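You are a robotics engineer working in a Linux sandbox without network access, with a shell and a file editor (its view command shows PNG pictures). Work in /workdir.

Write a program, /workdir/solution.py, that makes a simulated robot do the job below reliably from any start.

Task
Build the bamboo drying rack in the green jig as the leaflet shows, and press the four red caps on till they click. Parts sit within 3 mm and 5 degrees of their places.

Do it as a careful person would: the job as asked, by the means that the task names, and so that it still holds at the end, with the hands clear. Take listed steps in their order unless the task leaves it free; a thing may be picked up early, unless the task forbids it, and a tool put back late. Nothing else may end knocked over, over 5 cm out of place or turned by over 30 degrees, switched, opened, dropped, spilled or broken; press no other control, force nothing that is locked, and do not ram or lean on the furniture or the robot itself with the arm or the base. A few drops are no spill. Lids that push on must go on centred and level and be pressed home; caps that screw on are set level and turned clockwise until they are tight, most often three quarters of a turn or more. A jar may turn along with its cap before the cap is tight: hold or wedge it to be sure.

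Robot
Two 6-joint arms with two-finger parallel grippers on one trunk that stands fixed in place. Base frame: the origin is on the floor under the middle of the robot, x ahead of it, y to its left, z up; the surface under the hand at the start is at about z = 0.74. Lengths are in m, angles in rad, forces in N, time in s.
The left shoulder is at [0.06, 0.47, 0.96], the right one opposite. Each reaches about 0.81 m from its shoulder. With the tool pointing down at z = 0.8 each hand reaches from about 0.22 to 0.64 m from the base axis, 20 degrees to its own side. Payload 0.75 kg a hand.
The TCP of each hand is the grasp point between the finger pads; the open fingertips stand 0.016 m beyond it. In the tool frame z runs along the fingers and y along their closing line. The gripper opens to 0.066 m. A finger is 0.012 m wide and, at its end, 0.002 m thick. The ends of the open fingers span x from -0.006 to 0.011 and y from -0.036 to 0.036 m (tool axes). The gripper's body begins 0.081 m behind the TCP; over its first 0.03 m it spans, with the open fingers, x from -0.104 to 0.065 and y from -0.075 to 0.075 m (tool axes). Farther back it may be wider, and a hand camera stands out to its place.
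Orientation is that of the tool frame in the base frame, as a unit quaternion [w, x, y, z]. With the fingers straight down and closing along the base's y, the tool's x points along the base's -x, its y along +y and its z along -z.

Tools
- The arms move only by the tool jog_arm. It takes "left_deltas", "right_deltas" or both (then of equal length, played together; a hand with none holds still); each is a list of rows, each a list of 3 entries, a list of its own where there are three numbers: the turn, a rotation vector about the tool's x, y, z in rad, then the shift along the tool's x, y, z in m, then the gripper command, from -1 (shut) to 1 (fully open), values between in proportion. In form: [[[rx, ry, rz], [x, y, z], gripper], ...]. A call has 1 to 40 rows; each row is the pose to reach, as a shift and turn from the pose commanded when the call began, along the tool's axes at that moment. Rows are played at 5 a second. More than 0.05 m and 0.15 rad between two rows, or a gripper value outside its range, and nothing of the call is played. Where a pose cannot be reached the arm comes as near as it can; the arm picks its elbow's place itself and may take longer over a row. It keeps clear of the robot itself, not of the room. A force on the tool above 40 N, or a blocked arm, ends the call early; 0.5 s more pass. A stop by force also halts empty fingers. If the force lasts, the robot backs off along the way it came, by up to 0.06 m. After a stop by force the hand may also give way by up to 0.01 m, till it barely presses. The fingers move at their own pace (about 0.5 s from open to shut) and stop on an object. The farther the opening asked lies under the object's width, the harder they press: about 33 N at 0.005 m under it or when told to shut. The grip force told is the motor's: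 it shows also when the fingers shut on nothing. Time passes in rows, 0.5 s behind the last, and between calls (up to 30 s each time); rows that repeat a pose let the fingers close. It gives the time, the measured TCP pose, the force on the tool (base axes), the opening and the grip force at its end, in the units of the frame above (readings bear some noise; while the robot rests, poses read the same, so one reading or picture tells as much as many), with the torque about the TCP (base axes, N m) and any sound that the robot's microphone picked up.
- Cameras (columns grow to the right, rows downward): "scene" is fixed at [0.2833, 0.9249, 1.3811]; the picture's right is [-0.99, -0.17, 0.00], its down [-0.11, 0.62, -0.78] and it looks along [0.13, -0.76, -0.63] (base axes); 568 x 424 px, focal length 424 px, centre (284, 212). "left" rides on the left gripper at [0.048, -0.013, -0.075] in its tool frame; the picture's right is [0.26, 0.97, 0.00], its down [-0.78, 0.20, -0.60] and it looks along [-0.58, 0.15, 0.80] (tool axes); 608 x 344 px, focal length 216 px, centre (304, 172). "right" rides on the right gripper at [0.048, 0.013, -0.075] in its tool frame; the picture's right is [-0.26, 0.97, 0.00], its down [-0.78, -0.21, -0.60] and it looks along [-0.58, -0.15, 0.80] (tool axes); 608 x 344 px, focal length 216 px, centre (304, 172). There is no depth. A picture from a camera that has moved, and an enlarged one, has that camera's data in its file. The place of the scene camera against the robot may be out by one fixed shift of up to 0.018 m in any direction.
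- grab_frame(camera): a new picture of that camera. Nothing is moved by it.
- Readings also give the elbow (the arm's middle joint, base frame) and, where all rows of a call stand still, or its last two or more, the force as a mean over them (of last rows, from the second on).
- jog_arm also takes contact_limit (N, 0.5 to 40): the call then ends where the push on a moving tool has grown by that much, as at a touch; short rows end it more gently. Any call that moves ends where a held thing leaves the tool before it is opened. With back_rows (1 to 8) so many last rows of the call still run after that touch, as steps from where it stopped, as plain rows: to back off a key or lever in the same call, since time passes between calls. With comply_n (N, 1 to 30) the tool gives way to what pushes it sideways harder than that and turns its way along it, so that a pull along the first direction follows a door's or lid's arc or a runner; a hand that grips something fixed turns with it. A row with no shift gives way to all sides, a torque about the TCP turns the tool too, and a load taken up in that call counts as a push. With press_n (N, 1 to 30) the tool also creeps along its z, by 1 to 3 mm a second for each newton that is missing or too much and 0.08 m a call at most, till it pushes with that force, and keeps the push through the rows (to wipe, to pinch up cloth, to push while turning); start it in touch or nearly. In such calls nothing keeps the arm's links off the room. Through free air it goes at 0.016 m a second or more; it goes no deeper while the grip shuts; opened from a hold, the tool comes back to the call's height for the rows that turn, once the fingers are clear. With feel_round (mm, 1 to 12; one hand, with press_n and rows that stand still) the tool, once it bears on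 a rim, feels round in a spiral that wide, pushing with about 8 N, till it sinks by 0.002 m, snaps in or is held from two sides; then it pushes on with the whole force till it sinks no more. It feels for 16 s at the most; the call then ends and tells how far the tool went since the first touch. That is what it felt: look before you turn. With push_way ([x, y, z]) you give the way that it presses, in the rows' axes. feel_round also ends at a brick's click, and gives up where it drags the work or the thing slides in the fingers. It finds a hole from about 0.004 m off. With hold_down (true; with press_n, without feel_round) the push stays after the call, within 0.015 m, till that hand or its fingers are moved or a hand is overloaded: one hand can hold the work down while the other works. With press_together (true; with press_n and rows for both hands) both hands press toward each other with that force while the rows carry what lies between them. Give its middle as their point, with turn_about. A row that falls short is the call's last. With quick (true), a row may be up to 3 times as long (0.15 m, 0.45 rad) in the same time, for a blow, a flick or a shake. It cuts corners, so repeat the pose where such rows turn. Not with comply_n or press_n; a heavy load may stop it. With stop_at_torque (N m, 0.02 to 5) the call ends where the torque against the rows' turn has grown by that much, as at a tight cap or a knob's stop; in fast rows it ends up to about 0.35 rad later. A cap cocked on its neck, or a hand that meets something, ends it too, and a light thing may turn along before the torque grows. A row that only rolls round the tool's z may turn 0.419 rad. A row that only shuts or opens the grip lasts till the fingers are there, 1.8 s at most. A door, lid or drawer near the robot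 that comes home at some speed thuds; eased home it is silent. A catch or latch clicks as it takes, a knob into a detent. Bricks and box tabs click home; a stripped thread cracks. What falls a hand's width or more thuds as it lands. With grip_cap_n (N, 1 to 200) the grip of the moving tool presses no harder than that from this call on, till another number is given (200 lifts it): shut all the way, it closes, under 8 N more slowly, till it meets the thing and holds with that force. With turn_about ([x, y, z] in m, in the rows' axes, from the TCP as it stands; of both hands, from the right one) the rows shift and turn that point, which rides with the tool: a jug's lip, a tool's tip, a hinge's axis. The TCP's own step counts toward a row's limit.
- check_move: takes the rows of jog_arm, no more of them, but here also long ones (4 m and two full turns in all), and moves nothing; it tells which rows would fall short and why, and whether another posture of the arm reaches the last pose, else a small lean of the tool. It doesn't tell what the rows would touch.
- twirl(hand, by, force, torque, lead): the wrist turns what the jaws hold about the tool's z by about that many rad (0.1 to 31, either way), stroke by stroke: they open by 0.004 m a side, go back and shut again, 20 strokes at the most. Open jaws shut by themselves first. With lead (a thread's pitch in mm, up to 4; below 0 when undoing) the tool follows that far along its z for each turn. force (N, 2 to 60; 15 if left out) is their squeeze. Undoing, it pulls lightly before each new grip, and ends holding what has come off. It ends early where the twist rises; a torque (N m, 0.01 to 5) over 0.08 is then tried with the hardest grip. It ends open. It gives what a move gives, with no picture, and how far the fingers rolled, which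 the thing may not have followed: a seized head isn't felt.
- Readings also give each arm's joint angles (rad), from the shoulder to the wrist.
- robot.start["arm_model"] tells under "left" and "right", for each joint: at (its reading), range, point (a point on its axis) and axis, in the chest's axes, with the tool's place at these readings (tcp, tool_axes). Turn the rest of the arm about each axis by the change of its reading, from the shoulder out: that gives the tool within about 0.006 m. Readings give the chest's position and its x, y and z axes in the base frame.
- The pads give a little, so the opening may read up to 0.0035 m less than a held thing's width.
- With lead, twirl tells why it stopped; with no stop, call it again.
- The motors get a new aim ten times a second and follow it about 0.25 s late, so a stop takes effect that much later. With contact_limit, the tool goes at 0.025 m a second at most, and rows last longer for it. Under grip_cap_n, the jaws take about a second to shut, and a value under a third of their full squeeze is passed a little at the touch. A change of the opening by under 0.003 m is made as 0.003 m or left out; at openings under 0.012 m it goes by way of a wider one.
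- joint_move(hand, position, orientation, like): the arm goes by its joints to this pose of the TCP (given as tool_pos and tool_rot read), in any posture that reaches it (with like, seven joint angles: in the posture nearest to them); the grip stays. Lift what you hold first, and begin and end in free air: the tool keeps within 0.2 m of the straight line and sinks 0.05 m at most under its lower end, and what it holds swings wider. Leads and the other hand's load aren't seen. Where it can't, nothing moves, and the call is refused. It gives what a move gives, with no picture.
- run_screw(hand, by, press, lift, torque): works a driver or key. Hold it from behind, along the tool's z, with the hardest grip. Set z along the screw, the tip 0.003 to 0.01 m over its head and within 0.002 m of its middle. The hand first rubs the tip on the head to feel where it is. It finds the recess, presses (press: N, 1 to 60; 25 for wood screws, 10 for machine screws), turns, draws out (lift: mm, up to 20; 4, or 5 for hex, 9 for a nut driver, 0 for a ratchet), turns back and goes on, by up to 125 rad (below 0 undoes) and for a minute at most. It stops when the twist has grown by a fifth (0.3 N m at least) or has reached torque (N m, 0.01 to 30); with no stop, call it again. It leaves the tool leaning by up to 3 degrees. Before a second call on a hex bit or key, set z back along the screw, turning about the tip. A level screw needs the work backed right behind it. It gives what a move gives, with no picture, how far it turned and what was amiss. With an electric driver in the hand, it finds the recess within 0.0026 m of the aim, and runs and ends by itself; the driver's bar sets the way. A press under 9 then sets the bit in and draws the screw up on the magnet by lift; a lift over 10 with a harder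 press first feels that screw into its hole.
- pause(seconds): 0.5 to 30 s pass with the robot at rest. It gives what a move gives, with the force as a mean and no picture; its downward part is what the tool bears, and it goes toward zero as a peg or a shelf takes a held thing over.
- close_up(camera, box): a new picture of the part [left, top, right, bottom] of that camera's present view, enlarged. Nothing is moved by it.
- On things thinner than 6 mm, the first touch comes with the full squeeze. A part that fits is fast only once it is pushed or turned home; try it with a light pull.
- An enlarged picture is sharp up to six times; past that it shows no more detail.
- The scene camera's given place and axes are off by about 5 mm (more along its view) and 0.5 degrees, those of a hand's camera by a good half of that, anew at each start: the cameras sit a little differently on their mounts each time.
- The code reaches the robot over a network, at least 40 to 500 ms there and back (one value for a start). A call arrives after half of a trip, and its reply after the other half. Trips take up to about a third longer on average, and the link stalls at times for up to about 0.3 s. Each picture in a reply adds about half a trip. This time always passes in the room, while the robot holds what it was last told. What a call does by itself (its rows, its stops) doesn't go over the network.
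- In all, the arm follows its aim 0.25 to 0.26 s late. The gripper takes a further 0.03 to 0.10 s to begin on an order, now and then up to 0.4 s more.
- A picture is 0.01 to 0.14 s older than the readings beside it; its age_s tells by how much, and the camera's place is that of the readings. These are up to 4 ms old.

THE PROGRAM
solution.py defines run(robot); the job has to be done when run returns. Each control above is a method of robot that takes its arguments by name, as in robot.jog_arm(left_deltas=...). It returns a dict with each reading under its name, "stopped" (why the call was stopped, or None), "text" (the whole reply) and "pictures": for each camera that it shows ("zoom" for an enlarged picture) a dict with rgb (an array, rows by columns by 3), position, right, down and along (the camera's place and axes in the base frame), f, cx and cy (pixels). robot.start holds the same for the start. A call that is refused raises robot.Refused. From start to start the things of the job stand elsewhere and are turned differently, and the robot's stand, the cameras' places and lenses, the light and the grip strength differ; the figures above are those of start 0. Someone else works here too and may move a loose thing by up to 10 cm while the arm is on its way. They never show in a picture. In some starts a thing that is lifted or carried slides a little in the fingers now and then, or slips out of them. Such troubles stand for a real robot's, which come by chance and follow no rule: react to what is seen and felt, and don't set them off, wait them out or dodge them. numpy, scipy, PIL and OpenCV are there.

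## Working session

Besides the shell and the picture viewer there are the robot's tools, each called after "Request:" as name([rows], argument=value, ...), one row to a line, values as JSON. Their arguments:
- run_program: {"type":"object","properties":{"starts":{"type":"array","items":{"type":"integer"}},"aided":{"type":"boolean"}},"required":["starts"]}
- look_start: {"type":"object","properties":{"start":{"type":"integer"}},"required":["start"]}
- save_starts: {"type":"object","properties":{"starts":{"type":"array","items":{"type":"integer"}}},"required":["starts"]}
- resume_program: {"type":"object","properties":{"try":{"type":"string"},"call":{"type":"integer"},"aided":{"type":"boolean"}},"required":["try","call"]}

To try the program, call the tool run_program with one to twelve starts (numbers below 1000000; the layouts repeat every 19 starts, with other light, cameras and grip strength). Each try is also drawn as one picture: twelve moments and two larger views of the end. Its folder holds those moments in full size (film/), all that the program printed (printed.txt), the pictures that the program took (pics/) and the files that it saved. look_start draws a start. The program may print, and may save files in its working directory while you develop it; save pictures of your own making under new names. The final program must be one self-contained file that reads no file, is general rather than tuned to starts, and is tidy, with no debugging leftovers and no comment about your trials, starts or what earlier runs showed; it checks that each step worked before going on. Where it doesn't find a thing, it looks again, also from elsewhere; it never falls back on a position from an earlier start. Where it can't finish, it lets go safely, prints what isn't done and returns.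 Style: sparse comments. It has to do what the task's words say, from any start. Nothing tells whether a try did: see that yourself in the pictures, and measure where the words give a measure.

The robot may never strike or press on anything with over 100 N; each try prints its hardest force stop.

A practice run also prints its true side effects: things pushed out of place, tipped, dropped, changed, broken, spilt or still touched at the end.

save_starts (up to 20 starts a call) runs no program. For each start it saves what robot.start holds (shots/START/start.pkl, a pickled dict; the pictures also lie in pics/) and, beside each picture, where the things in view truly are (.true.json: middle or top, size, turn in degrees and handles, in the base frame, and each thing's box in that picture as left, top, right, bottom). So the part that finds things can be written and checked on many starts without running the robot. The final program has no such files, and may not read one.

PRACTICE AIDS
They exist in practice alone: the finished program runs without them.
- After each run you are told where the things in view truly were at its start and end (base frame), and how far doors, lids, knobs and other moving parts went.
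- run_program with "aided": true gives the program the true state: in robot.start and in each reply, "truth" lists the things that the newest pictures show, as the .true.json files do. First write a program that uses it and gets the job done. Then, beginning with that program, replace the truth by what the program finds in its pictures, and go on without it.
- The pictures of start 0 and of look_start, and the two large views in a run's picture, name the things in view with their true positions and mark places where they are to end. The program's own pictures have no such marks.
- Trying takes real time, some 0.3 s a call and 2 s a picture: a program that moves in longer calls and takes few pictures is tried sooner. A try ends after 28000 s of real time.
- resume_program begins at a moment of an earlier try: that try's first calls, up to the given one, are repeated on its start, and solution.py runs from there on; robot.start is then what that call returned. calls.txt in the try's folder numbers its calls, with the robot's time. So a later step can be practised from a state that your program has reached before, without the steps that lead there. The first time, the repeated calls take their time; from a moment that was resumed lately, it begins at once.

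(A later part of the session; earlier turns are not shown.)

View /workdir/runs/063_start3001/film.png

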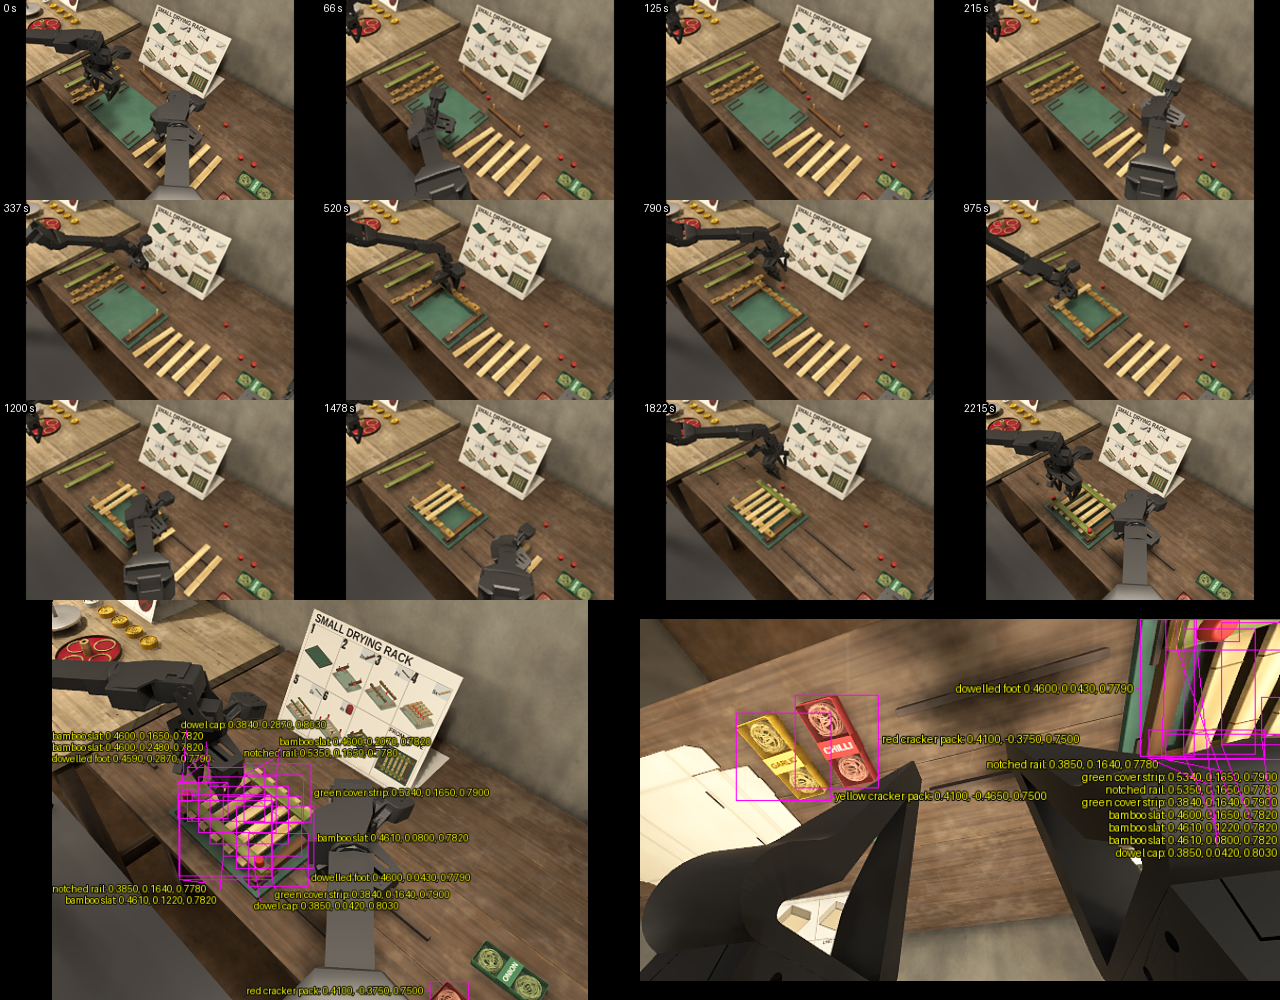

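```bash
cd /workdir; python dev/final.py /tmp/final.py; n=$(grep -n "^# -* arms" /tmp/final.py | cut -d: -f1); sed -n 1,${n}p /tmp/final.py; grep -n "^# ---" /tmp/final.py
```

```text
once: ['run'] [] []
2304 lines
"""Builds the bamboo drying rack: feet, rails, slats, cover strips, caps."""
from collections import Counter, namedtuple
from contextlib import suppress
from functools import lru_cache
from itertools import cycle, product

import cv2
import numpy as np
from numpy.linalg import norm
from scipy.optimize import least_squares

MM = 1e-3
DEG = np.pi / 180
DOWN = np.diag([-1.0, 1.0, -1.0])
HANDS = ("left", "right")


class Trouble(Exception):
    """A step went wrong and can be tried again."""


class Missing(Exception):
    """The job cannot go on."""


# ---------------------------------------------------------------- geometry

def rot(v):
    return cv2.Rodrigues(np.asarray(v, float))[0]


def rotvec(R):
    s = np.array([R[2, 1] - R[1, 2], R[0, 2] - R[2, 0], R[1, 0] - R[0, 1]]) / 2
    angle = np.arctan2(norm(s), (np.trace(R) - 1) / 2)
    if angle > 3:
        return cv2.Rodrigues(np.ascontiguousarray(R))[0].ravel()
    return s / np.sinc(angle / np.pi)


def rx(a):
    return rot([a, 0, 0])


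def ry(a):
    return rot([0, a, 0])


def rz(a):
    return rot([0, 0, a])


def pose(R=None, p=(0, 0, 0)):
    T = np.eye(4)
    T[:3, 3] = p
    if R is not None:
        T[:3, :3] = R
    return T


def shift(x=0.0, y=0.0, z=0.0):
    return pose(None, (x, y, z))


def twist(v):
    return pose(rot(v[3:]), v[:3])


def untwist(T):
    return np.r_[T[:3, 3], rotvec(T[:3, :3])]


def moved(T, v):
    """The pose shifted along, and turned on the spot about, the base's axes."""
    return pose(rot(v[3:]) @ T[:3, :3], T[:3, 3] + v[:3])


def inv(T):
    return pose(T[:3, :3].T, -T[:3, :3].T @ T[:3, 3])


def apply(T, P):
    return np.asarray(P) @ T[:3, :3].T + T[:3, 3]


def square(R):
    u, _, v = np.linalg.svd(R)
    return u @ v


def quat_matrix(q):
    v = np.array(q[1:], float)
    return rot(v / max(norm(v), 1e-12) * 2 * np.arctan2(norm(v), q[0]))


def heading(T):
    return np.arctan2(T[1, 0], T[0, 0])


def wrap(a):
    return (a + np.pi) % (2 * np.pi) - np.pi


def unit(v):
    return v / (norm(v, axis=-1, keepdims=True) + 1e-12)


# ---------------------------------------------------------------- arms
26:# ---------------------------------------------------------------- geometry
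107:# ---------------------------------------------------------------- arms
344:# ---------------------------------------------------------------- shapes
512:# ---------------------------------------------------------------- colours
556:# ---------------------------------------------------------------- pictures
857:# ---------------------------------------------------------------- parts
1084:# ---------------------------------------------------------------- looking
1445:# ---------------------------------------------------------------- grips
1728:# ---------------------------------------------------------------- handling
```

```bash
cd /workdir; cat dev/src/c_shapes.py dev/src/d_colour.py
```

```text
# ---------------------------------------------------------------- shapes

TABLE, PLATE, WALL, FOOT, RAIL, PALE, COVER, CAP, FINGER, DOWEL, OTHER = range(11)
SHADED = 16
HALF_WIDTH = 0.012
DOWEL_X, HOLE_X, NOTCH_PITCH = 0.075, 0.122, 0.042
PLATE_HEIGHT = 0.012


def box(xs, ys, zs, material):
    lo, hi = np.sort(np.array([xs, ys, zs]) * MM, axis=1).T
    return lo, hi, material


def circle(x, radius, z, n=24):
    a = np.arange(n) * 2 * np.pi / n
    out = np.c_[np.cos(a), np.sin(a), 0 * a]
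    return out * radius + [x, 0, z], np.cross([0, 0, 1], out)


class Shape:
    """Boxes and upright pins (x, radius, bottom, top, rounding, material), with the origin under their middle."""

    def __init__(self, boxes=(), pins=(), holes=(), nodes=(), step=3 * MM):
        self.pins = pins
        self.lo, self.hi, self.materials = (np.array([b[k] for b in boxes]) for k in range(3))
        if boxes:
            self.length, self.height = 2 * self.hi[:, 0].max(), self.hi[:, 2].max()
            self.material = boxes[0][2]
        else:
            self.length, self.height, self.material = 2 * pins[0][1], pins[0][3], pins[0][5]
        edges = [self.box_edge(lo, hi, axis, a, b, step)
                 for lo, hi, _ in boxes for axis in range(3) for a in (0, 1) for b in (0, 1)]
        edges += [circle(x, r, z0, 40) for x, r, z0, *_ in pins if not boxes]
        self.edges = [np.vstack(e) for e in zip(*edges)]
        ends = [(x + s * r, s * r, z) for x, r, z0, z1, _, _ in pins for s, z in ((-1, z0), (1, z1))]
        ends = np.array(ends + [corner for b in boxes for corner in b[:2]])
        self.bounds = np.array([ends.min(0), ends.max(0)])
        self.core = np.array([(x, y, min(self.height, 0.018) - 0.001) for y in (-0.004, 0.004)
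                              for x in np.linspace(-0.5, 0.5, 20) * (self.length - 0.012)])
        self.pegs = np.array([(x, 0, z) for x, _, z0, z1, _, _ in pins if boxes
                              for z in np.linspace(z0 + 0.015, z1 - 0.004, 4)]).reshape(-1, 3)
        across = np.linspace(-9 * MM, 9 * MM, 10)
        self.holes = [circle(x, 4.8 * MM, self.height) for x in holes]
        self.nodes = [(np.c_[x + 0 * across, across, self.height + 0 * across], np.tile([0.0, 1, 0], (10, 1)))
                      for x in nodes]

    @staticmethod
    def box_edge(lo, hi, axis, a, b, step):
        size = hi[axis] - lo[axis]
        n = max(2, int(size / (step if size > 0.03 else step / 1.5)))
        P = np.empty((n, 3))
        P[:, axis] = lo[axis] + size * (np.arange(n) + 0.5) / n
        P[:, (axis + 1) % 3] = (lo, hi)[a][(axis + 1) % 3]
        P[:, (axis + 2) % 3] = (lo, hi)[b][(axis + 2) % 3]
        return P, np.tile(np.eye(3)[axis], (n, 1))

    def outline(self, eye):
        """Edge points with their directions, as seen from the eye."""
        edges = [self.edges]
        for x, r, z0, z1, rounding, _ in self.pins:
            to_eye = eye - [x, 0, z1 - rounding]
            slant = np.arccos(min(1, r / norm(to_eye[:2])))
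            turns = np.arctan2(to_eye[1], to_eye[0]) + np.linspace(slant, 2 * np.pi - slant, int(r / 0.00036))
            out = np.c_[np.cos(turns), np.sin(turns), 0 * turns]
            rise = np.linspace(z0 + MM, z1 - rounding, 12)[:, None] * [0, 0, 1] + [x, 0, 0]
            edges += [(rise + r * side, np.tile([0.0, 0, 1], (len(rise), 1))) for side in out[[0, -1]]]
            away, above = out @ to_eye - (r - rounding), to_eye[2]
            up = np.arctan2(above, away) - np.arccos(np.minimum(rounding / np.hypot(away, above), 1))
            crest = out * (r - rounding + rounding * np.cos(up))[:, None] + [x, 0, z1 - rounding]
            crest[:, 2] += rounding * np.sin(up)
            edges.append((crest, unit(np.gradient(crest, axis=0))))
        return [np.vstack(e) for e in zip(*edges)]

    def may_hit(self, eye, rays):
        with np.errstate(divide="ignore", invalid="ignore"):
            a, b = (self.bounds[:, None] - eye) / rays
        return np.maximum(a, b).min(1) >= np.minimum(a, b).max(1)

    def cast(self, eye, rays, up):
        """Depth and material of the first hit of each ray, and whether that is a steep face, which lies in shade."""
        depths, shaded, materials = [], [], list(self.materials)
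        with np.errstate(divide="ignore", invalid="ignore"):
            if materials:
                a, b = (self.lo - eye) / rays[:, None], (self.hi - eye) / rays[:, None]
                entry = np.minimum(a, b)
                near, far = entry.max(2), np.maximum(a, b).min(2)
                depths = list(np.where((far >= near) & (near > 0), near, np.inf).T)
                shaded = list(np.take_along_axis(-np.sign(rays) * up < 0.55, entry.argmax(2), 1).T)
            for x, r, z0, z1, rounding, material in self.pins:
                depths.append(pin_depth(eye - [x, 0, z0], rays, r, z1 - z0, rounding))
                shaded.append(np.zeros(len(rays), bool))
                materials.append(material)
        first, each = np.argmin(depths, axis=0), np.arange(len(rays))
        return np.array(depths)[first, each], np.array(materials)[first], np.array(shaded)[first, each]

    def distance(self, P):
        """Signed distance of each point to the shape."""
        gaps = []
        if len(self.materials):
            d = np.maximum(self.lo - P[:, None], P[:, None] - self.hi)
            gaps = list((norm(np.maximum(d, 0), axis=2) + np.minimum(d.max(2), 0)).T)
        for x, r, z0, z1, _, _ in self.pins:
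            d = np.c_[np.hypot(P[:, 0] - x, P[:, 1]) - r, np.maximum(z0 - P[:, 2], P[:, 2] - z1)]
            gaps.append(norm(np.maximum(d, 0), axis=1) + np.minimum(d.max(1), 0))
        return np.min(gaps, axis=0)


def pin_depth(eye, rays, radius, height, rounding):
    a, b = (rays[:, :2] ** 2).sum(1), rays[:, :2] @ eye[:2]
    root = np.sqrt(b * b - a * (eye[:2] @ eye[:2] - radius ** 2))
    c, d = -eye[2] / rays[:, 2], (height - eye[2]) / rays[:, 2]
    near, far = np.maximum((-b - root) / a, np.minimum(c, d)), np.minimum((-b + root) / a, np.maximum(c, d))
    depth = np.where((far >= near) & (near > 0), near, np.inf)
    open_rays = np.flatnonzero(np.isfinite(depth))
    for _ in range(8):
        P = eye + rays[open_rays] * depth[open_rays, None]
        beyond = np.maximum(1 - (radius - rounding) / norm(P[:, :2], axis=1, keepdims=True), 0)
        out = np.c_[P[:, :2] * beyond, np.maximum(P[:, 2] - height + rounding, 0)]
        gap, closing = norm(out, axis=1) - rounding, -(unit(out) * rays[open_rays]).sum(1)
        depth[open_rays] += np.where(gap < 1e-6, 0, np.where(closing > 0, gap / closing, np.inf))
        open_rays = open_rays[(gap >= 1e-6) & (closing > 0)]
    return depth


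def jig_shape():
    boxes = [box((-114.7, 114.7), (-154.7, 154.7), (-12, 0), PLATE)]
    for s in (-1, 1):
        for y in (-122, 122):
            boxes.append(box((s * 100.8, s * 106.8), (y - 18.8, y + 18.8), (0, 6), WALL))
            boxes += [box((s * 45, s * 100.8), (y + t * 12.8, y + t * 18.8), (0, 6), WALL) for t in (-1, 1)]
    return Shape(boxes, step=4 * MM)


def rail_shape():
    edges = [-140] + [42 * k + s * 12.8 for k in range(-2, 3) for s in (-1, 1)] + [140]
    teeth = [box(edges[i:i + 2], (-12, 12), (8, 16), RAIL) for i in range(0, 12, 2)]
    return Shape([box((-140, 140), (-12, 12), (0, 8), RAIL)] + teeth, holes=(-HOLE_X, HOLE_X))


JIG = jig_shape()
SHAPES = {
    "foot": Shape([box((-100, 100), (-12, 12), (0, 18), FOOT)],
                  [(x, 0.004, 0.018, 0.054, 0.003, DOWEL) for x in (-DOWEL_X, DOWEL_X)]),
    "rail": rail_shape(),
    "slat": Shape([box((-100, 100), (-12, 12), (0, 8), PALE)], nodes=(-0.035, 0.035)),
    "cover": Shape([box((-140, 140), (-12, 12), (0, 8), COVER)], holes=(-HOLE_X, HOLE_X), nodes=(-0.06, 0.06)),
    "cap": Shape(pins=[(0, 0.0095, 0, 0.018, 0.002, CAP)]),
}
COUNTS = {"foot": 2, "rail": 2, "slat": 5, "cover": 2, "cap": 4}
THIN = ("slat", "cover")
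# Where the parts belong in the jig's frame, in the leaflet's order.
SEATS = ([("foot", shift(y=y)) for y in (-HOLE_X, HOLE_X)]
         + [("rail", pose(rz(np.pi / 2), (x, 0, 0.018))) for x in (DOWEL_X, -DOWEL_X)]
         + [("slat", shift(0, k * NOTCH_PITCH, 0.026)) for k in (2, 1, 0, -1, -2)]
         + [("cover", pose(rz(np.pi / 2), (x, 0, 0.034))) for x in (DOWEL_X, -DOWEL_X)]
         + [("cap", shift(x, y, 0.042)) for y in (HOLE_X, -HOLE_X) for x in (DOWEL_X, -DOWEL_X)])

# A finger in the tool frame, y counted from its pad: the middle of its tip, the hulls of its blade and knuckle,
# and the three edges that outline its tip for the hand's camera.
TIP = np.array([0.003, 0, 0.016])
FINGER_HULLS = [np.array(hull) * MM for hull in (
    [(3 + s * x, y, z) for s in (-1, 1) for x, y, z in ((5, 0, 16), (5, 2.5, 16), (14, 22, -24), (19, 1, -50))],
    [(x, y, z) for y in (2, 34) for x, z in ((-19, -48), (-22, -62), (14, -24), (21, -30), (26, -42), (24, -62))])]
TIP_EDGES = np.array([((-5.7, 0, -4), (-1.2, 0, 16)), ((-1.2, 0, 16), (8.3, 0, 16)),
                      ((8.3, 2, 16), (12.1, 11.6, -4))]) * MM



# ---------------------------------------------------------------- colours

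PLATE_COLOUR = np.array([0.75, 1, 0.77])
TABLE_REDNESS = 1.285
TINTS = np.exp([(red, 0, blue) for red in np.arange(-2, 3) * 0.12 for blue in np.arange(-2, 3) * 0.1])
# Material; mean and spread of log red/green, log blue/green and log green; how the two ratios go together.
COLOURS = [
    (TABLE, (0.23, -0.29, 4.4), (0.02, 0.026, 0.4), -0.2),
    (TABLE, (0.26, -0.33, 4.2), (0.024, 0.03, 0.6), -0.4),
    (PLATE, (-0.27, -0.24, 4.7), (0.045, 0.025, 0.5), 0.5),
    (WALL, (0.19, -0.22, 4.1), (0.035, 0.035, 0.45), -0.4),
    (FOOT, (0.335, -0.42, 4.3), (0.034, 0.06, 0.45), -0.7),
    (RAIL, (0.26, -0.62, 4.7), (0.03, 0.09, 0.4), -0.6),
    (RAIL, (0.18, -0.64, 5.41), (0.045, 0.08, 0.06), 0),
    (PALE, (0.19, -0.45, 4.9), (0.028, 0.045, 0.35), -0.6),
    (PALE, (0.1, -0.35, 5.42), (0.06, 0.07, 0.09), -0.8),
    (PALE, (0.02, -0.2, 5.55), (0.05, 0.1, 0.04), 0),
    (COVER, (-0.02, -0.63, 4.85), (0.028, 0.11, 0.4), 0.3),
    (CAP, (0.96, -0.21, 4.1), (0.16, 0.07, 0.5), 0),
    (CAP, (0.58, -0.1, 4.95), (0.13, 0.04, 0.16), -0.5),
    (CAP, (0.25, -0.12, 5.33), (0.09, 0.035, 0.1), -0.5),
    (FINGER, (0.03, -0.07, 3.7), (0.04, 0.05, 0.55), -0.4),
]


def likeness(rgb, tint):
    """How likely each colour is to be each material; the tint undoes the camera's colour cast."""
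    c = (rgb * tint + 8).astype(np.float32)
    light = np.log(c[..., 1])
    red, blue = np.log(c[..., 0]) - light, np.log(c[..., 2]) - light
    grain = (1.5 / c[..., 1]) ** 2
    like = np.zeros(light.shape + (OTHER + 1,), np.float32)
    like[..., OTHER] = 4
    for material, mean, spread, link in COLOURS:
        a, b = red - mean[0], blue - mean[1]
        aa, bb, ab = spread[0] ** 2 + grain, spread[1] ** 2 + grain, link * spread[0] * spread[1]
        det = aa * bb - ab * ab
        far = (a * a * bb + b * b * aa - 2 * a * b * ab) / det + ((light - mean[2]) / spread[2]) ** 2
        like[..., material] += (1 + far / 7) ** -5 / np.sqrt(det) / spread[2]
    like /= like.sum(-1, keepdims=True)
    like[..., DOWEL] = like[..., PALE] + like[..., RAIL]
    return like
```

```bash
cd /workdir; cat dev/src/e_vision.py
```

```text
# ---------------------------------------------------------------- pictures

PLAIN = 0.04


def camera_pose(picture):
    return pose(square(np.array([picture["right"], picture["down"], picture["along"]]).T), picture["position"])


def unhidden(lens, gap, f, centre, size):
    """The pixels that the fingers leave free."""
    free = np.ones(size[::-1], np.uint8)
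    for side in (-1, 1):
        for hull in FINGER_HULLS:
            X = apply(inv(lens), (hull + [0, gap / 2, 0]) * [1, side, 1])
            outline = cv2.convexHull((f * X[:, :2] / np.maximum(X[:, 2:], 1e-3) + centre).astype(np.int32))
            cv2.fillConvexPoly(free, outline, 0)
            cv2.polylines(free, [outline], True, 0, int(2 + f / 70))
    return free


class View:
    """A picture with its camera's true pose and the pixels that the fingers leave free."""

    def __init__(self, picture, arm):
        self.rgb, self.arm = np.asarray(picture["rgb"]), arm
        self.f, self.centre = picture["f"], np.array([picture["cx"], picture["cy"]]) - 0.5
        self.size = np.array(self.rgb.shape[1::-1])
        self.q = arm.solve(camera_pose(picture) @ inv(arm.mount), arm.q)[0]
        self.load, self.gap = arm.load(self.q), arm.gap
        self.update()
        trace("view", self)

    def tool(self, cal=None):
        arm = self.arm
        return arm.fk(self.q + arm.bend(self.load, arm.cal if cal is None else cal)) @ arm.fingers

    def update(self):
        self.T, self.tint = self.tool() @ self.arm.lens(), self.arm.tint
        self.free = unhidden(self.arm.lens(), self.gap, self.f, self.centre, self.size)

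    def likeness(self, rgb):
        return likeness(rgb, self.tint)

    def pixels(self, X):
        return self.f * X[..., :2] / np.maximum(X[..., 2:], 1e-3) + self.centre

    def project(self, P):
        return self.pixels(apply(inv(self.T), P))

    def rays(self, uv):
        return np.c_[(uv - self.centre) / self.f, np.ones(len(uv))] @ self.T[:3, :3].T

    def clear(self, uv):
        inside = ((uv >= 1) & (uv < self.size - 2)).all(-1)
        ij = np.where(inside[..., None], uv + 0.5, 0).astype(int)
        return inside & (self.free[ij[..., 1], ij[..., 0]] > 0)

    def shows(self, P):
        X = apply(inv(self.T), P)
        return self.clear(self.pixels(X)) & (X[..., 2] > 0.02)

    def colours(self, uv):
        return cv2.remap(self.rgb, uv.astype(np.float32), None, cv2.INTER_LINEAR,
                         borderMode=cv2.BORDER_REPLICATE).astype(np.float32)

    def sample(self, P):
        """The colours of those points that show."""
        return self.colours(self.project(P)[None])[0, self.shows(P)]

    def cast(self, uv, things):
        """What each pixel should show: its depth, and its material plus SHADED on a steep face."""
        rays = self.rays(uv)
        depth, face = np.full(len(uv), np.inf), np.full(len(uv), TABLE)
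        for shape, T in things:
            eye, local = apply(inv(T), self.T[:3, 3]), rays @ T[:3, :3]
            near = np.flatnonzero(shape.may_hit(eye, local))
            if len(near):
                d, material, shaded = shape.cast(eye, local[near], T[2, :3])
                face[near] = np.where(d < depth[near], material + SHADED * shaded, face[near])
                depth[near] = np.minimum(d, depth[near])
        return depth, face


def visible(view, P, D, T, things):
    """Those edge points that show in the view, with their pixels and the normals there."""
    X = apply(inv(view.T) @ T, P)
    uv = view.pixels(X)
    keep = np.flatnonzero((X[:, 2] > 0.02) & view.clear(uv))
    keep = keep[view.cast(uv[keep], things)[0] > X[keep, 2] - 0.6 * MM]
    along = unit(view.project(apply(T, P[keep] + 1e-4 * D[keep])) - uv[keep])
    return P[keep], uv[keep], along[:, ::-1] * [-1, 1], view.f / X[keep, 2]


def profiles(view, uv, normal, reach):
    s = np.arange(-reach - 3, reach + 3.01, 0.5)
    grid = uv[:, None] + normal[:, None] * s[:, None]
    along = normal[:, None, ::-1] * [-1, 1]
    return s[6:-6], sum(view.colours(grid + k * along) for k in (-1, 0, 1)) / 3, view.clear(grid)


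def peaks(s, score, strength, least):
    """Where each row of the score is highest, refined on the strength."""
    rows = np.arange(len(score))
    crest = np.zeros(score.shape, bool)
    crest[:, 1:-1] = (strength[:, 1:-1] >= strength[:, :-2]) & (strength[:, 1:-1] >= strength[:, 2:])
    score = score * crest
    j = np.clip((score * np.exp(-0.5 * (s / s[-1]) ** 2)).argmax(1), 1, len(s) - 2)
    a, b, c = (strength[rows, j + k] for k in (-1, 0, 1))
    return s[j] + 0.25 * np.clip((a - c) / (a - 2 * b + c - 1e-6), -2, 2), score[rows, j] > least


def match_outline(view, shape, T, things, reach):
    P, uv, normal, scale = visible(view, *shape.outline(apply(inv(T), view.T[:3, 3])), T, things)
    if not len(P):
        return P, uv, normal, np.zeros(0, bool)
    pixels = int(np.clip(reach * np.median(scale), 3, 45))
    offsets = np.array([-pixels - 2.5, -2.5, -0.25, 0.25, 2.5, pixels + 2.5])
    probes = (uv + normal * offsets[:, None, None]).reshape(-1, 2)
    depth, face = (a.reshape(6, -1) for a in view.cast(probes, things))
    own = np.abs(depth - view.f / scale) < 0.7 * MM + 3 / scale
    alone = view.cast(probes[2 * len(P):4 * len(P)], [(shape, T)])[0].reshape(2, -1)
    own[2:4] |= np.isfinite(alone) & (alone <= depth[2:4]) & np.isinf(alone[::-1])
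    rank = own * (1 + (face < SHADED) + 2 * np.isin(face, (PLATE, PALE, DOWEL)))
    rank[(face == PLATE) & (shape is JIG)] = 5
    flip = rank[3] > rank[2]
    level = apply(inv(T), view.T[:3, 3] + view.rays(probes) * np.minimum(depth, 9).reshape(-1, 1))[:, 2].reshape(6, -1)
    face, level = np.where(flip, face[::-1], face), np.where(flip, level[::-1], level)
    normal = np.where(flip[:, None], -normal, normal)
    inner, outer = face[2], face[3]
    crease = outer == inner + SHADED
    keep = (inner != outer) & (face[1] == inner) & (rank[2:4].max(0) > 0) & (inner != TABLE)
    keep &= (inner < SHADED) | (face[0] == inner) & (outer != inner - SHADED)
    keep &= np.where(crease, level[3] < P[:, 2], face[4] % SHADED == outer % SHADED)
    keep &= view.clear(uv + 3 * normal) & view.clear(uv - 3 * normal)
    P, uv, normal, inner, crease = P[keep], uv[keep], normal[keep], inner[keep], crease[keep]
    if not len(P):
        return P, uv, normal, np.zeros(0, bool)
    s, colour, clear = profiles(view, uv, normal, pixels)
    like = view.likeness(colour)
    material = inner[:, None] % SHADED
    mine = np.take_along_axis(like, material[..., None], 2)[..., 0]
    # Glare makes a rail, and strong glare a cover, look as pale as a slat.
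    glared = (material == RAIL) | (material == COVER) & (colour[..., 1] > 230)
    mine = np.array([mine, mine + like[..., PALE] * glared])
    light = np.log(colour[..., 1] + 10)
    slope = norm(colour[:, 8:-4] - colour[:, 4:-8], axis=2) / (norm(colour[:, 6:-6], axis=2) + 30)
    darker = np.clip((light[:, 1:-11] - light[:, 11:-1]) / 0.4, 0, 1) * crease[:, None]
    differs = np.maximum(1 - mine[..., 11:-1], darker) - like[:, 11:-1, FINGER]
    brown = like[:, 1:-11, [TABLE, FOOT, DOWEL]].sum(2) * np.isin(inner, (FOOT, DOWEL))[:, None]
    plain = 0.4 * np.minimum(brown, 1) * np.clip(slope / PLAIN - 1, 0, 1)
    fits = np.maximum((mine[..., 1:-11] * differs).max(0), plain) * clear[:, 1:-11] * clear[:, 11:-1]
    at, good = peaks(s, np.sqrt(slope) * fits * (fits > 0.15), slope, 0.04)
    use = good | (inner < SHADED)
    return P[use], (uv + normal * at[:, None])[use], normal[use], good[use]


def match_mark(view, mark, is_hole, T, things, reach):
    """Matches the rim of a hole or the dark line of a bamboo node."""
    P, uv, normal, scale = visible(view, *mark, T, things)
    if len(P) < 5 or scale.min() < 1200:
        return P[:0], uv[:0], normal[:0], np.zeros(0, bool)
    if is_hole:
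        middle = view.project(apply(T, mark[0].mean(0)))
        normal = normal * np.sign(((uv - middle) * normal).sum(1))[:, None]
    s, colour, clear = profiles(view, uv, normal, int(np.clip(reach * np.median(scale), 3, 20)))
    light = np.log(colour[..., 1] + 10)
    if is_hole:
        strength = light[:, 8:-4] - light[:, 4:-8]
        strength = strength * colour[:, 6:-6, 1] / colour[..., 1].max(1, keepdims=True).clip(1)
    else:
        light = cv2.GaussianBlur(light, (0, 0), max(0.8, np.median(scale) * 0.8 * MM), sigmaY=0.01)
        strength = np.minimum(light[:, :-12], light[:, 12:]) - light[:, 6:-6]
    at, good = peaks(s, strength * clear[:, 6:-6], strength, 0.08 if is_hole else 0.025)
    use = good | clear[:, len(s) // 2:len(s) // 2 + 13].all(1) & (not is_hole)
    return P[use], (uv + normal * at[:, None])[use], normal[use], good[use]


def fingertips(views, lens):
    """How far the open fingertips lie off along the tool's axes, going by their dark outline; zero if unclear."""
    edges = TIP_EDGES + [0, OPEN / 2, 0]
    edges = apply(inv(lens), np.vstack([edges, edges[:, ::-1] * [1, -1, 1]]))
    D = np.repeat(edges[:, 1] - edges[:, 0], 5, axis=0)
    P, off = np.linspace(edges[:, 0], edges[:, 1], 7, axis=1)[:, 1:-1].reshape(-1, 3), np.zeros(3)
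    for reach in (7, 4, 2, 1.5):
        X, rows, which = P + off, [], []
        for view in views:
            uv, scale = view.pixels(X), view.f * MM / X[:, 2]
            normal = unit(view.pixels(X + 0.01 * D) - uv)[:, ::-1] * [1, -1]
            s, colour, _ = profiles(view, uv, normal, int(reach * scale.mean()) + 1)
            light = np.log(colour[..., 1] + 10)
            step, dark = light[:, 8:-4] - light[:, 4:-8], np.exp(2 * (np.median(light[:, 0]) - light[:, 2:-10]))
            at, good = peaks(s, step * np.minimum(dark, 1), step, 0.15)
            good &= ((uv > s[-1]) & (uv < view.size - s[-1])).all(1)
            rows += list(np.c_[normal, -(normal * X[:, :2]).sum(1) / X[:, 2], at / scale][good])
            which += list(np.flatnonzero(good))
        if len(set(which)) < 0.8 * len(P):
            return np.zeros(3)
        rows = np.array(rows)
        fit = least_squares(lambda e: rows[:, :3] @ e - rows[:, 3], np.zeros(3), loss="cauchy", f_scale=reach / 8)
        off += fit.x * MM
    trace("tips", off, fit)
    return lens[:3, :3] @ off * (np.median(np.abs(fit.fun)) < 0.35)


class Fit:
    """The pose of a shape that best explains some views, given a guess and its spread along the shape's axes.

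    The spread is that of the pivot. Each camera may be off by the slack, and its edges may bleed a little.
    Riders move with the shape, others only hide it.
    """

    def __init__(self, shape, guess, views, spread, others=(), reaches=(6, 3, 1.5, 1), start=None,
                 slack=0.01 * MM, riders=(), pivot=(0, 0, 0)):
        pieces = [(shape, np.eye(4))] + [(rider, inv(guess) @ T) for rider, T in riders]
        prior = np.diag(np.r_[spread, [slack, slack, slack, 0.4] * len(views)] ** -2)
        lever = np.eye(len(prior))
        lever[:3, 3:6] = np.cross(np.eye(3), pivot).T
        prior = lever.T @ prior @ lever
        self.T = guess if start is None else start
        errors = np.zeros((len(views), 4))
        for reach in np.array(reaches) * MM:
            matches = [self.match(view, pieces, shift(*error[:3]) @ self.T, list(others), reach)
                       for view, error in zip(views, errors)]
            for step in range(5):
                H, g = prior.copy(), -prior @ np.r_[untwist(inv(guess) @ self.T), errors.ravel()]
                self.support = 0
                for i, (view, (P, uv, normal, bleed, _)) in enumerate(zip(views, matches)):
                    M = inv(view.T) @ shift(*errors[i, :3]) @ self.T
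                    X = apply(M, P)
                    miss = ((uv - view.pixels(X)) * normal).sum(1) - bleed * errors[i, 3]
                    scale = view.f / X[:, 2]
                    push = np.c_[normal, -(normal * X[:, :2]).sum(1) / X[:, 2]] * scale[:, None] @ M[:3, :3]
                    J = np.zeros((len(P), len(prior)))
                    J[:, :6] = np.c_[push, np.cross(P, push)]
                    J[:, 6 + 4 * i:10 + 4 * i] = np.c_[push @ self.T[:3, :3].T, bleed]
                    noise = np.hypot(0.4, 0.15 * MM * scale)
                    width = np.maximum(1.5 * noise, reach * scale * 0.55 ** (step + 1))
                    w = 1 / (1 + (miss / width) ** 2) ** 2 / noise ** 2 / (1 + len(P) / 40)
                    H += J.T @ (J * w[:, None])
                    g += J.T @ (w * miss)
                    self.support += (np.abs(miss) < 2.5 * noise).sum()
                change = np.linalg.solve(H, g)
                self.T = self.T @ twist(change[:6])
                errors += change[6:].reshape(-1, 4)
        self.share = self.support / max(sum(m[4] for m in matches), 1)
        self.covariance = np.linalg.inv(H)[:6, :6]
        trace("fit", self, pieces, views, matches, errors)

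    @staticmethod
    def match(view, pieces, T, others, reach):
        things, found = [(shape, T @ offset) for shape, offset in pieces], []
        for i, (shape, offset) in enumerate(pieces):
            everything = things + others
            kinds = [(match_outline(view, *things[i], everything, reach), 1)]
            if reach < 6 * MM:
                kinds += [(match_mark(view, mark, True, things[i][1], everything, reach), -1) for mark in shape.holes]
                kinds += [(match_mark(view, mark, False, things[i][1], everything, reach), 0) for mark in shape.nodes]
            for (P, uv, normal, good), bleed in kinds:
                found.append((apply(offset, P), uv, normal, np.full(len(P), bleed), good))
        *columns, good = (np.concatenate(column) for column in zip(*found))
        return *(column[good] for column in columns), len(good)


class Chart:
    """What the views show on a level plane: the likeness to each material, cell by cell."""

    def __init__(self, corner, size, z, cell):
        self.corner, self.cell = np.array(corner), cell
        i, j = np.mgrid[:int(size[0] / cell), :int(size[1] / cell)]
        self.points = np.dstack([corner[0] + i * cell, corner[1] + j * cell, z + 0 * i])
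        self.sum = np.zeros(i.shape + (OTHER + 1,), np.float32)
        self.weight = np.zeros(i.shape, np.float32)

    def add(self, view):
        X = apply(inv(view.T), self.points)
        uv = view.pixels(X)
        seen = view.clear(uv) & (X[..., 2] > 0.02)
        sight = view.T[:3, 3] - self.points[seen]
        steep = np.clip(sight[:, 2] / norm(sight, axis=1), 0, 1)
        like = view.likeness(view.colours(uv)[seen])
        weight = (np.minimum(view.f / X[seen, 2] / 500, 2) * steep ** 2) ** 2 * (1 - 0.9 * like[:, FINGER])
        self.sum[seen] += like * weight[:, None]
        self.weight[seen] += weight

    def evidence(self, *materials):
        return (2 * self.sum[..., list(materials)].sum(2) - self.weight) / (self.weight + 0.01)

    def rectangles(self, evidence, length, width, rim, turns):
        """For each cell, the best match with a rectangle that has a rim of something else, and its heading."""
        n = int((np.hypot(length, width) / 2 + rim) / self.cell) + 2
        x, y = np.mgrid[-n:n + 1, -n:n + 1] * self.cell
        best, turned = np.full(evidence.shape, -9.0), np.zeros(evidence.shape)
        for a in turns:
            out = np.maximum(np.abs(x * np.cos(a) + y * np.sin(a)) - length / 2,
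                             np.abs(y * np.cos(a) - x * np.sin(a)) - width / 2)
            inside, around = out < 0, (out > rim / 4) & (out < rim)
            kernel = (inside / inside.sum() - around / around.sum()).astype(np.float32) / 2
            score = cv2.filter2D(evidence, -1, kernel, borderType=cv2.BORDER_CONSTANT)
            turned[score > best] = a
            best = np.maximum(best, score)
        return best, turned
```

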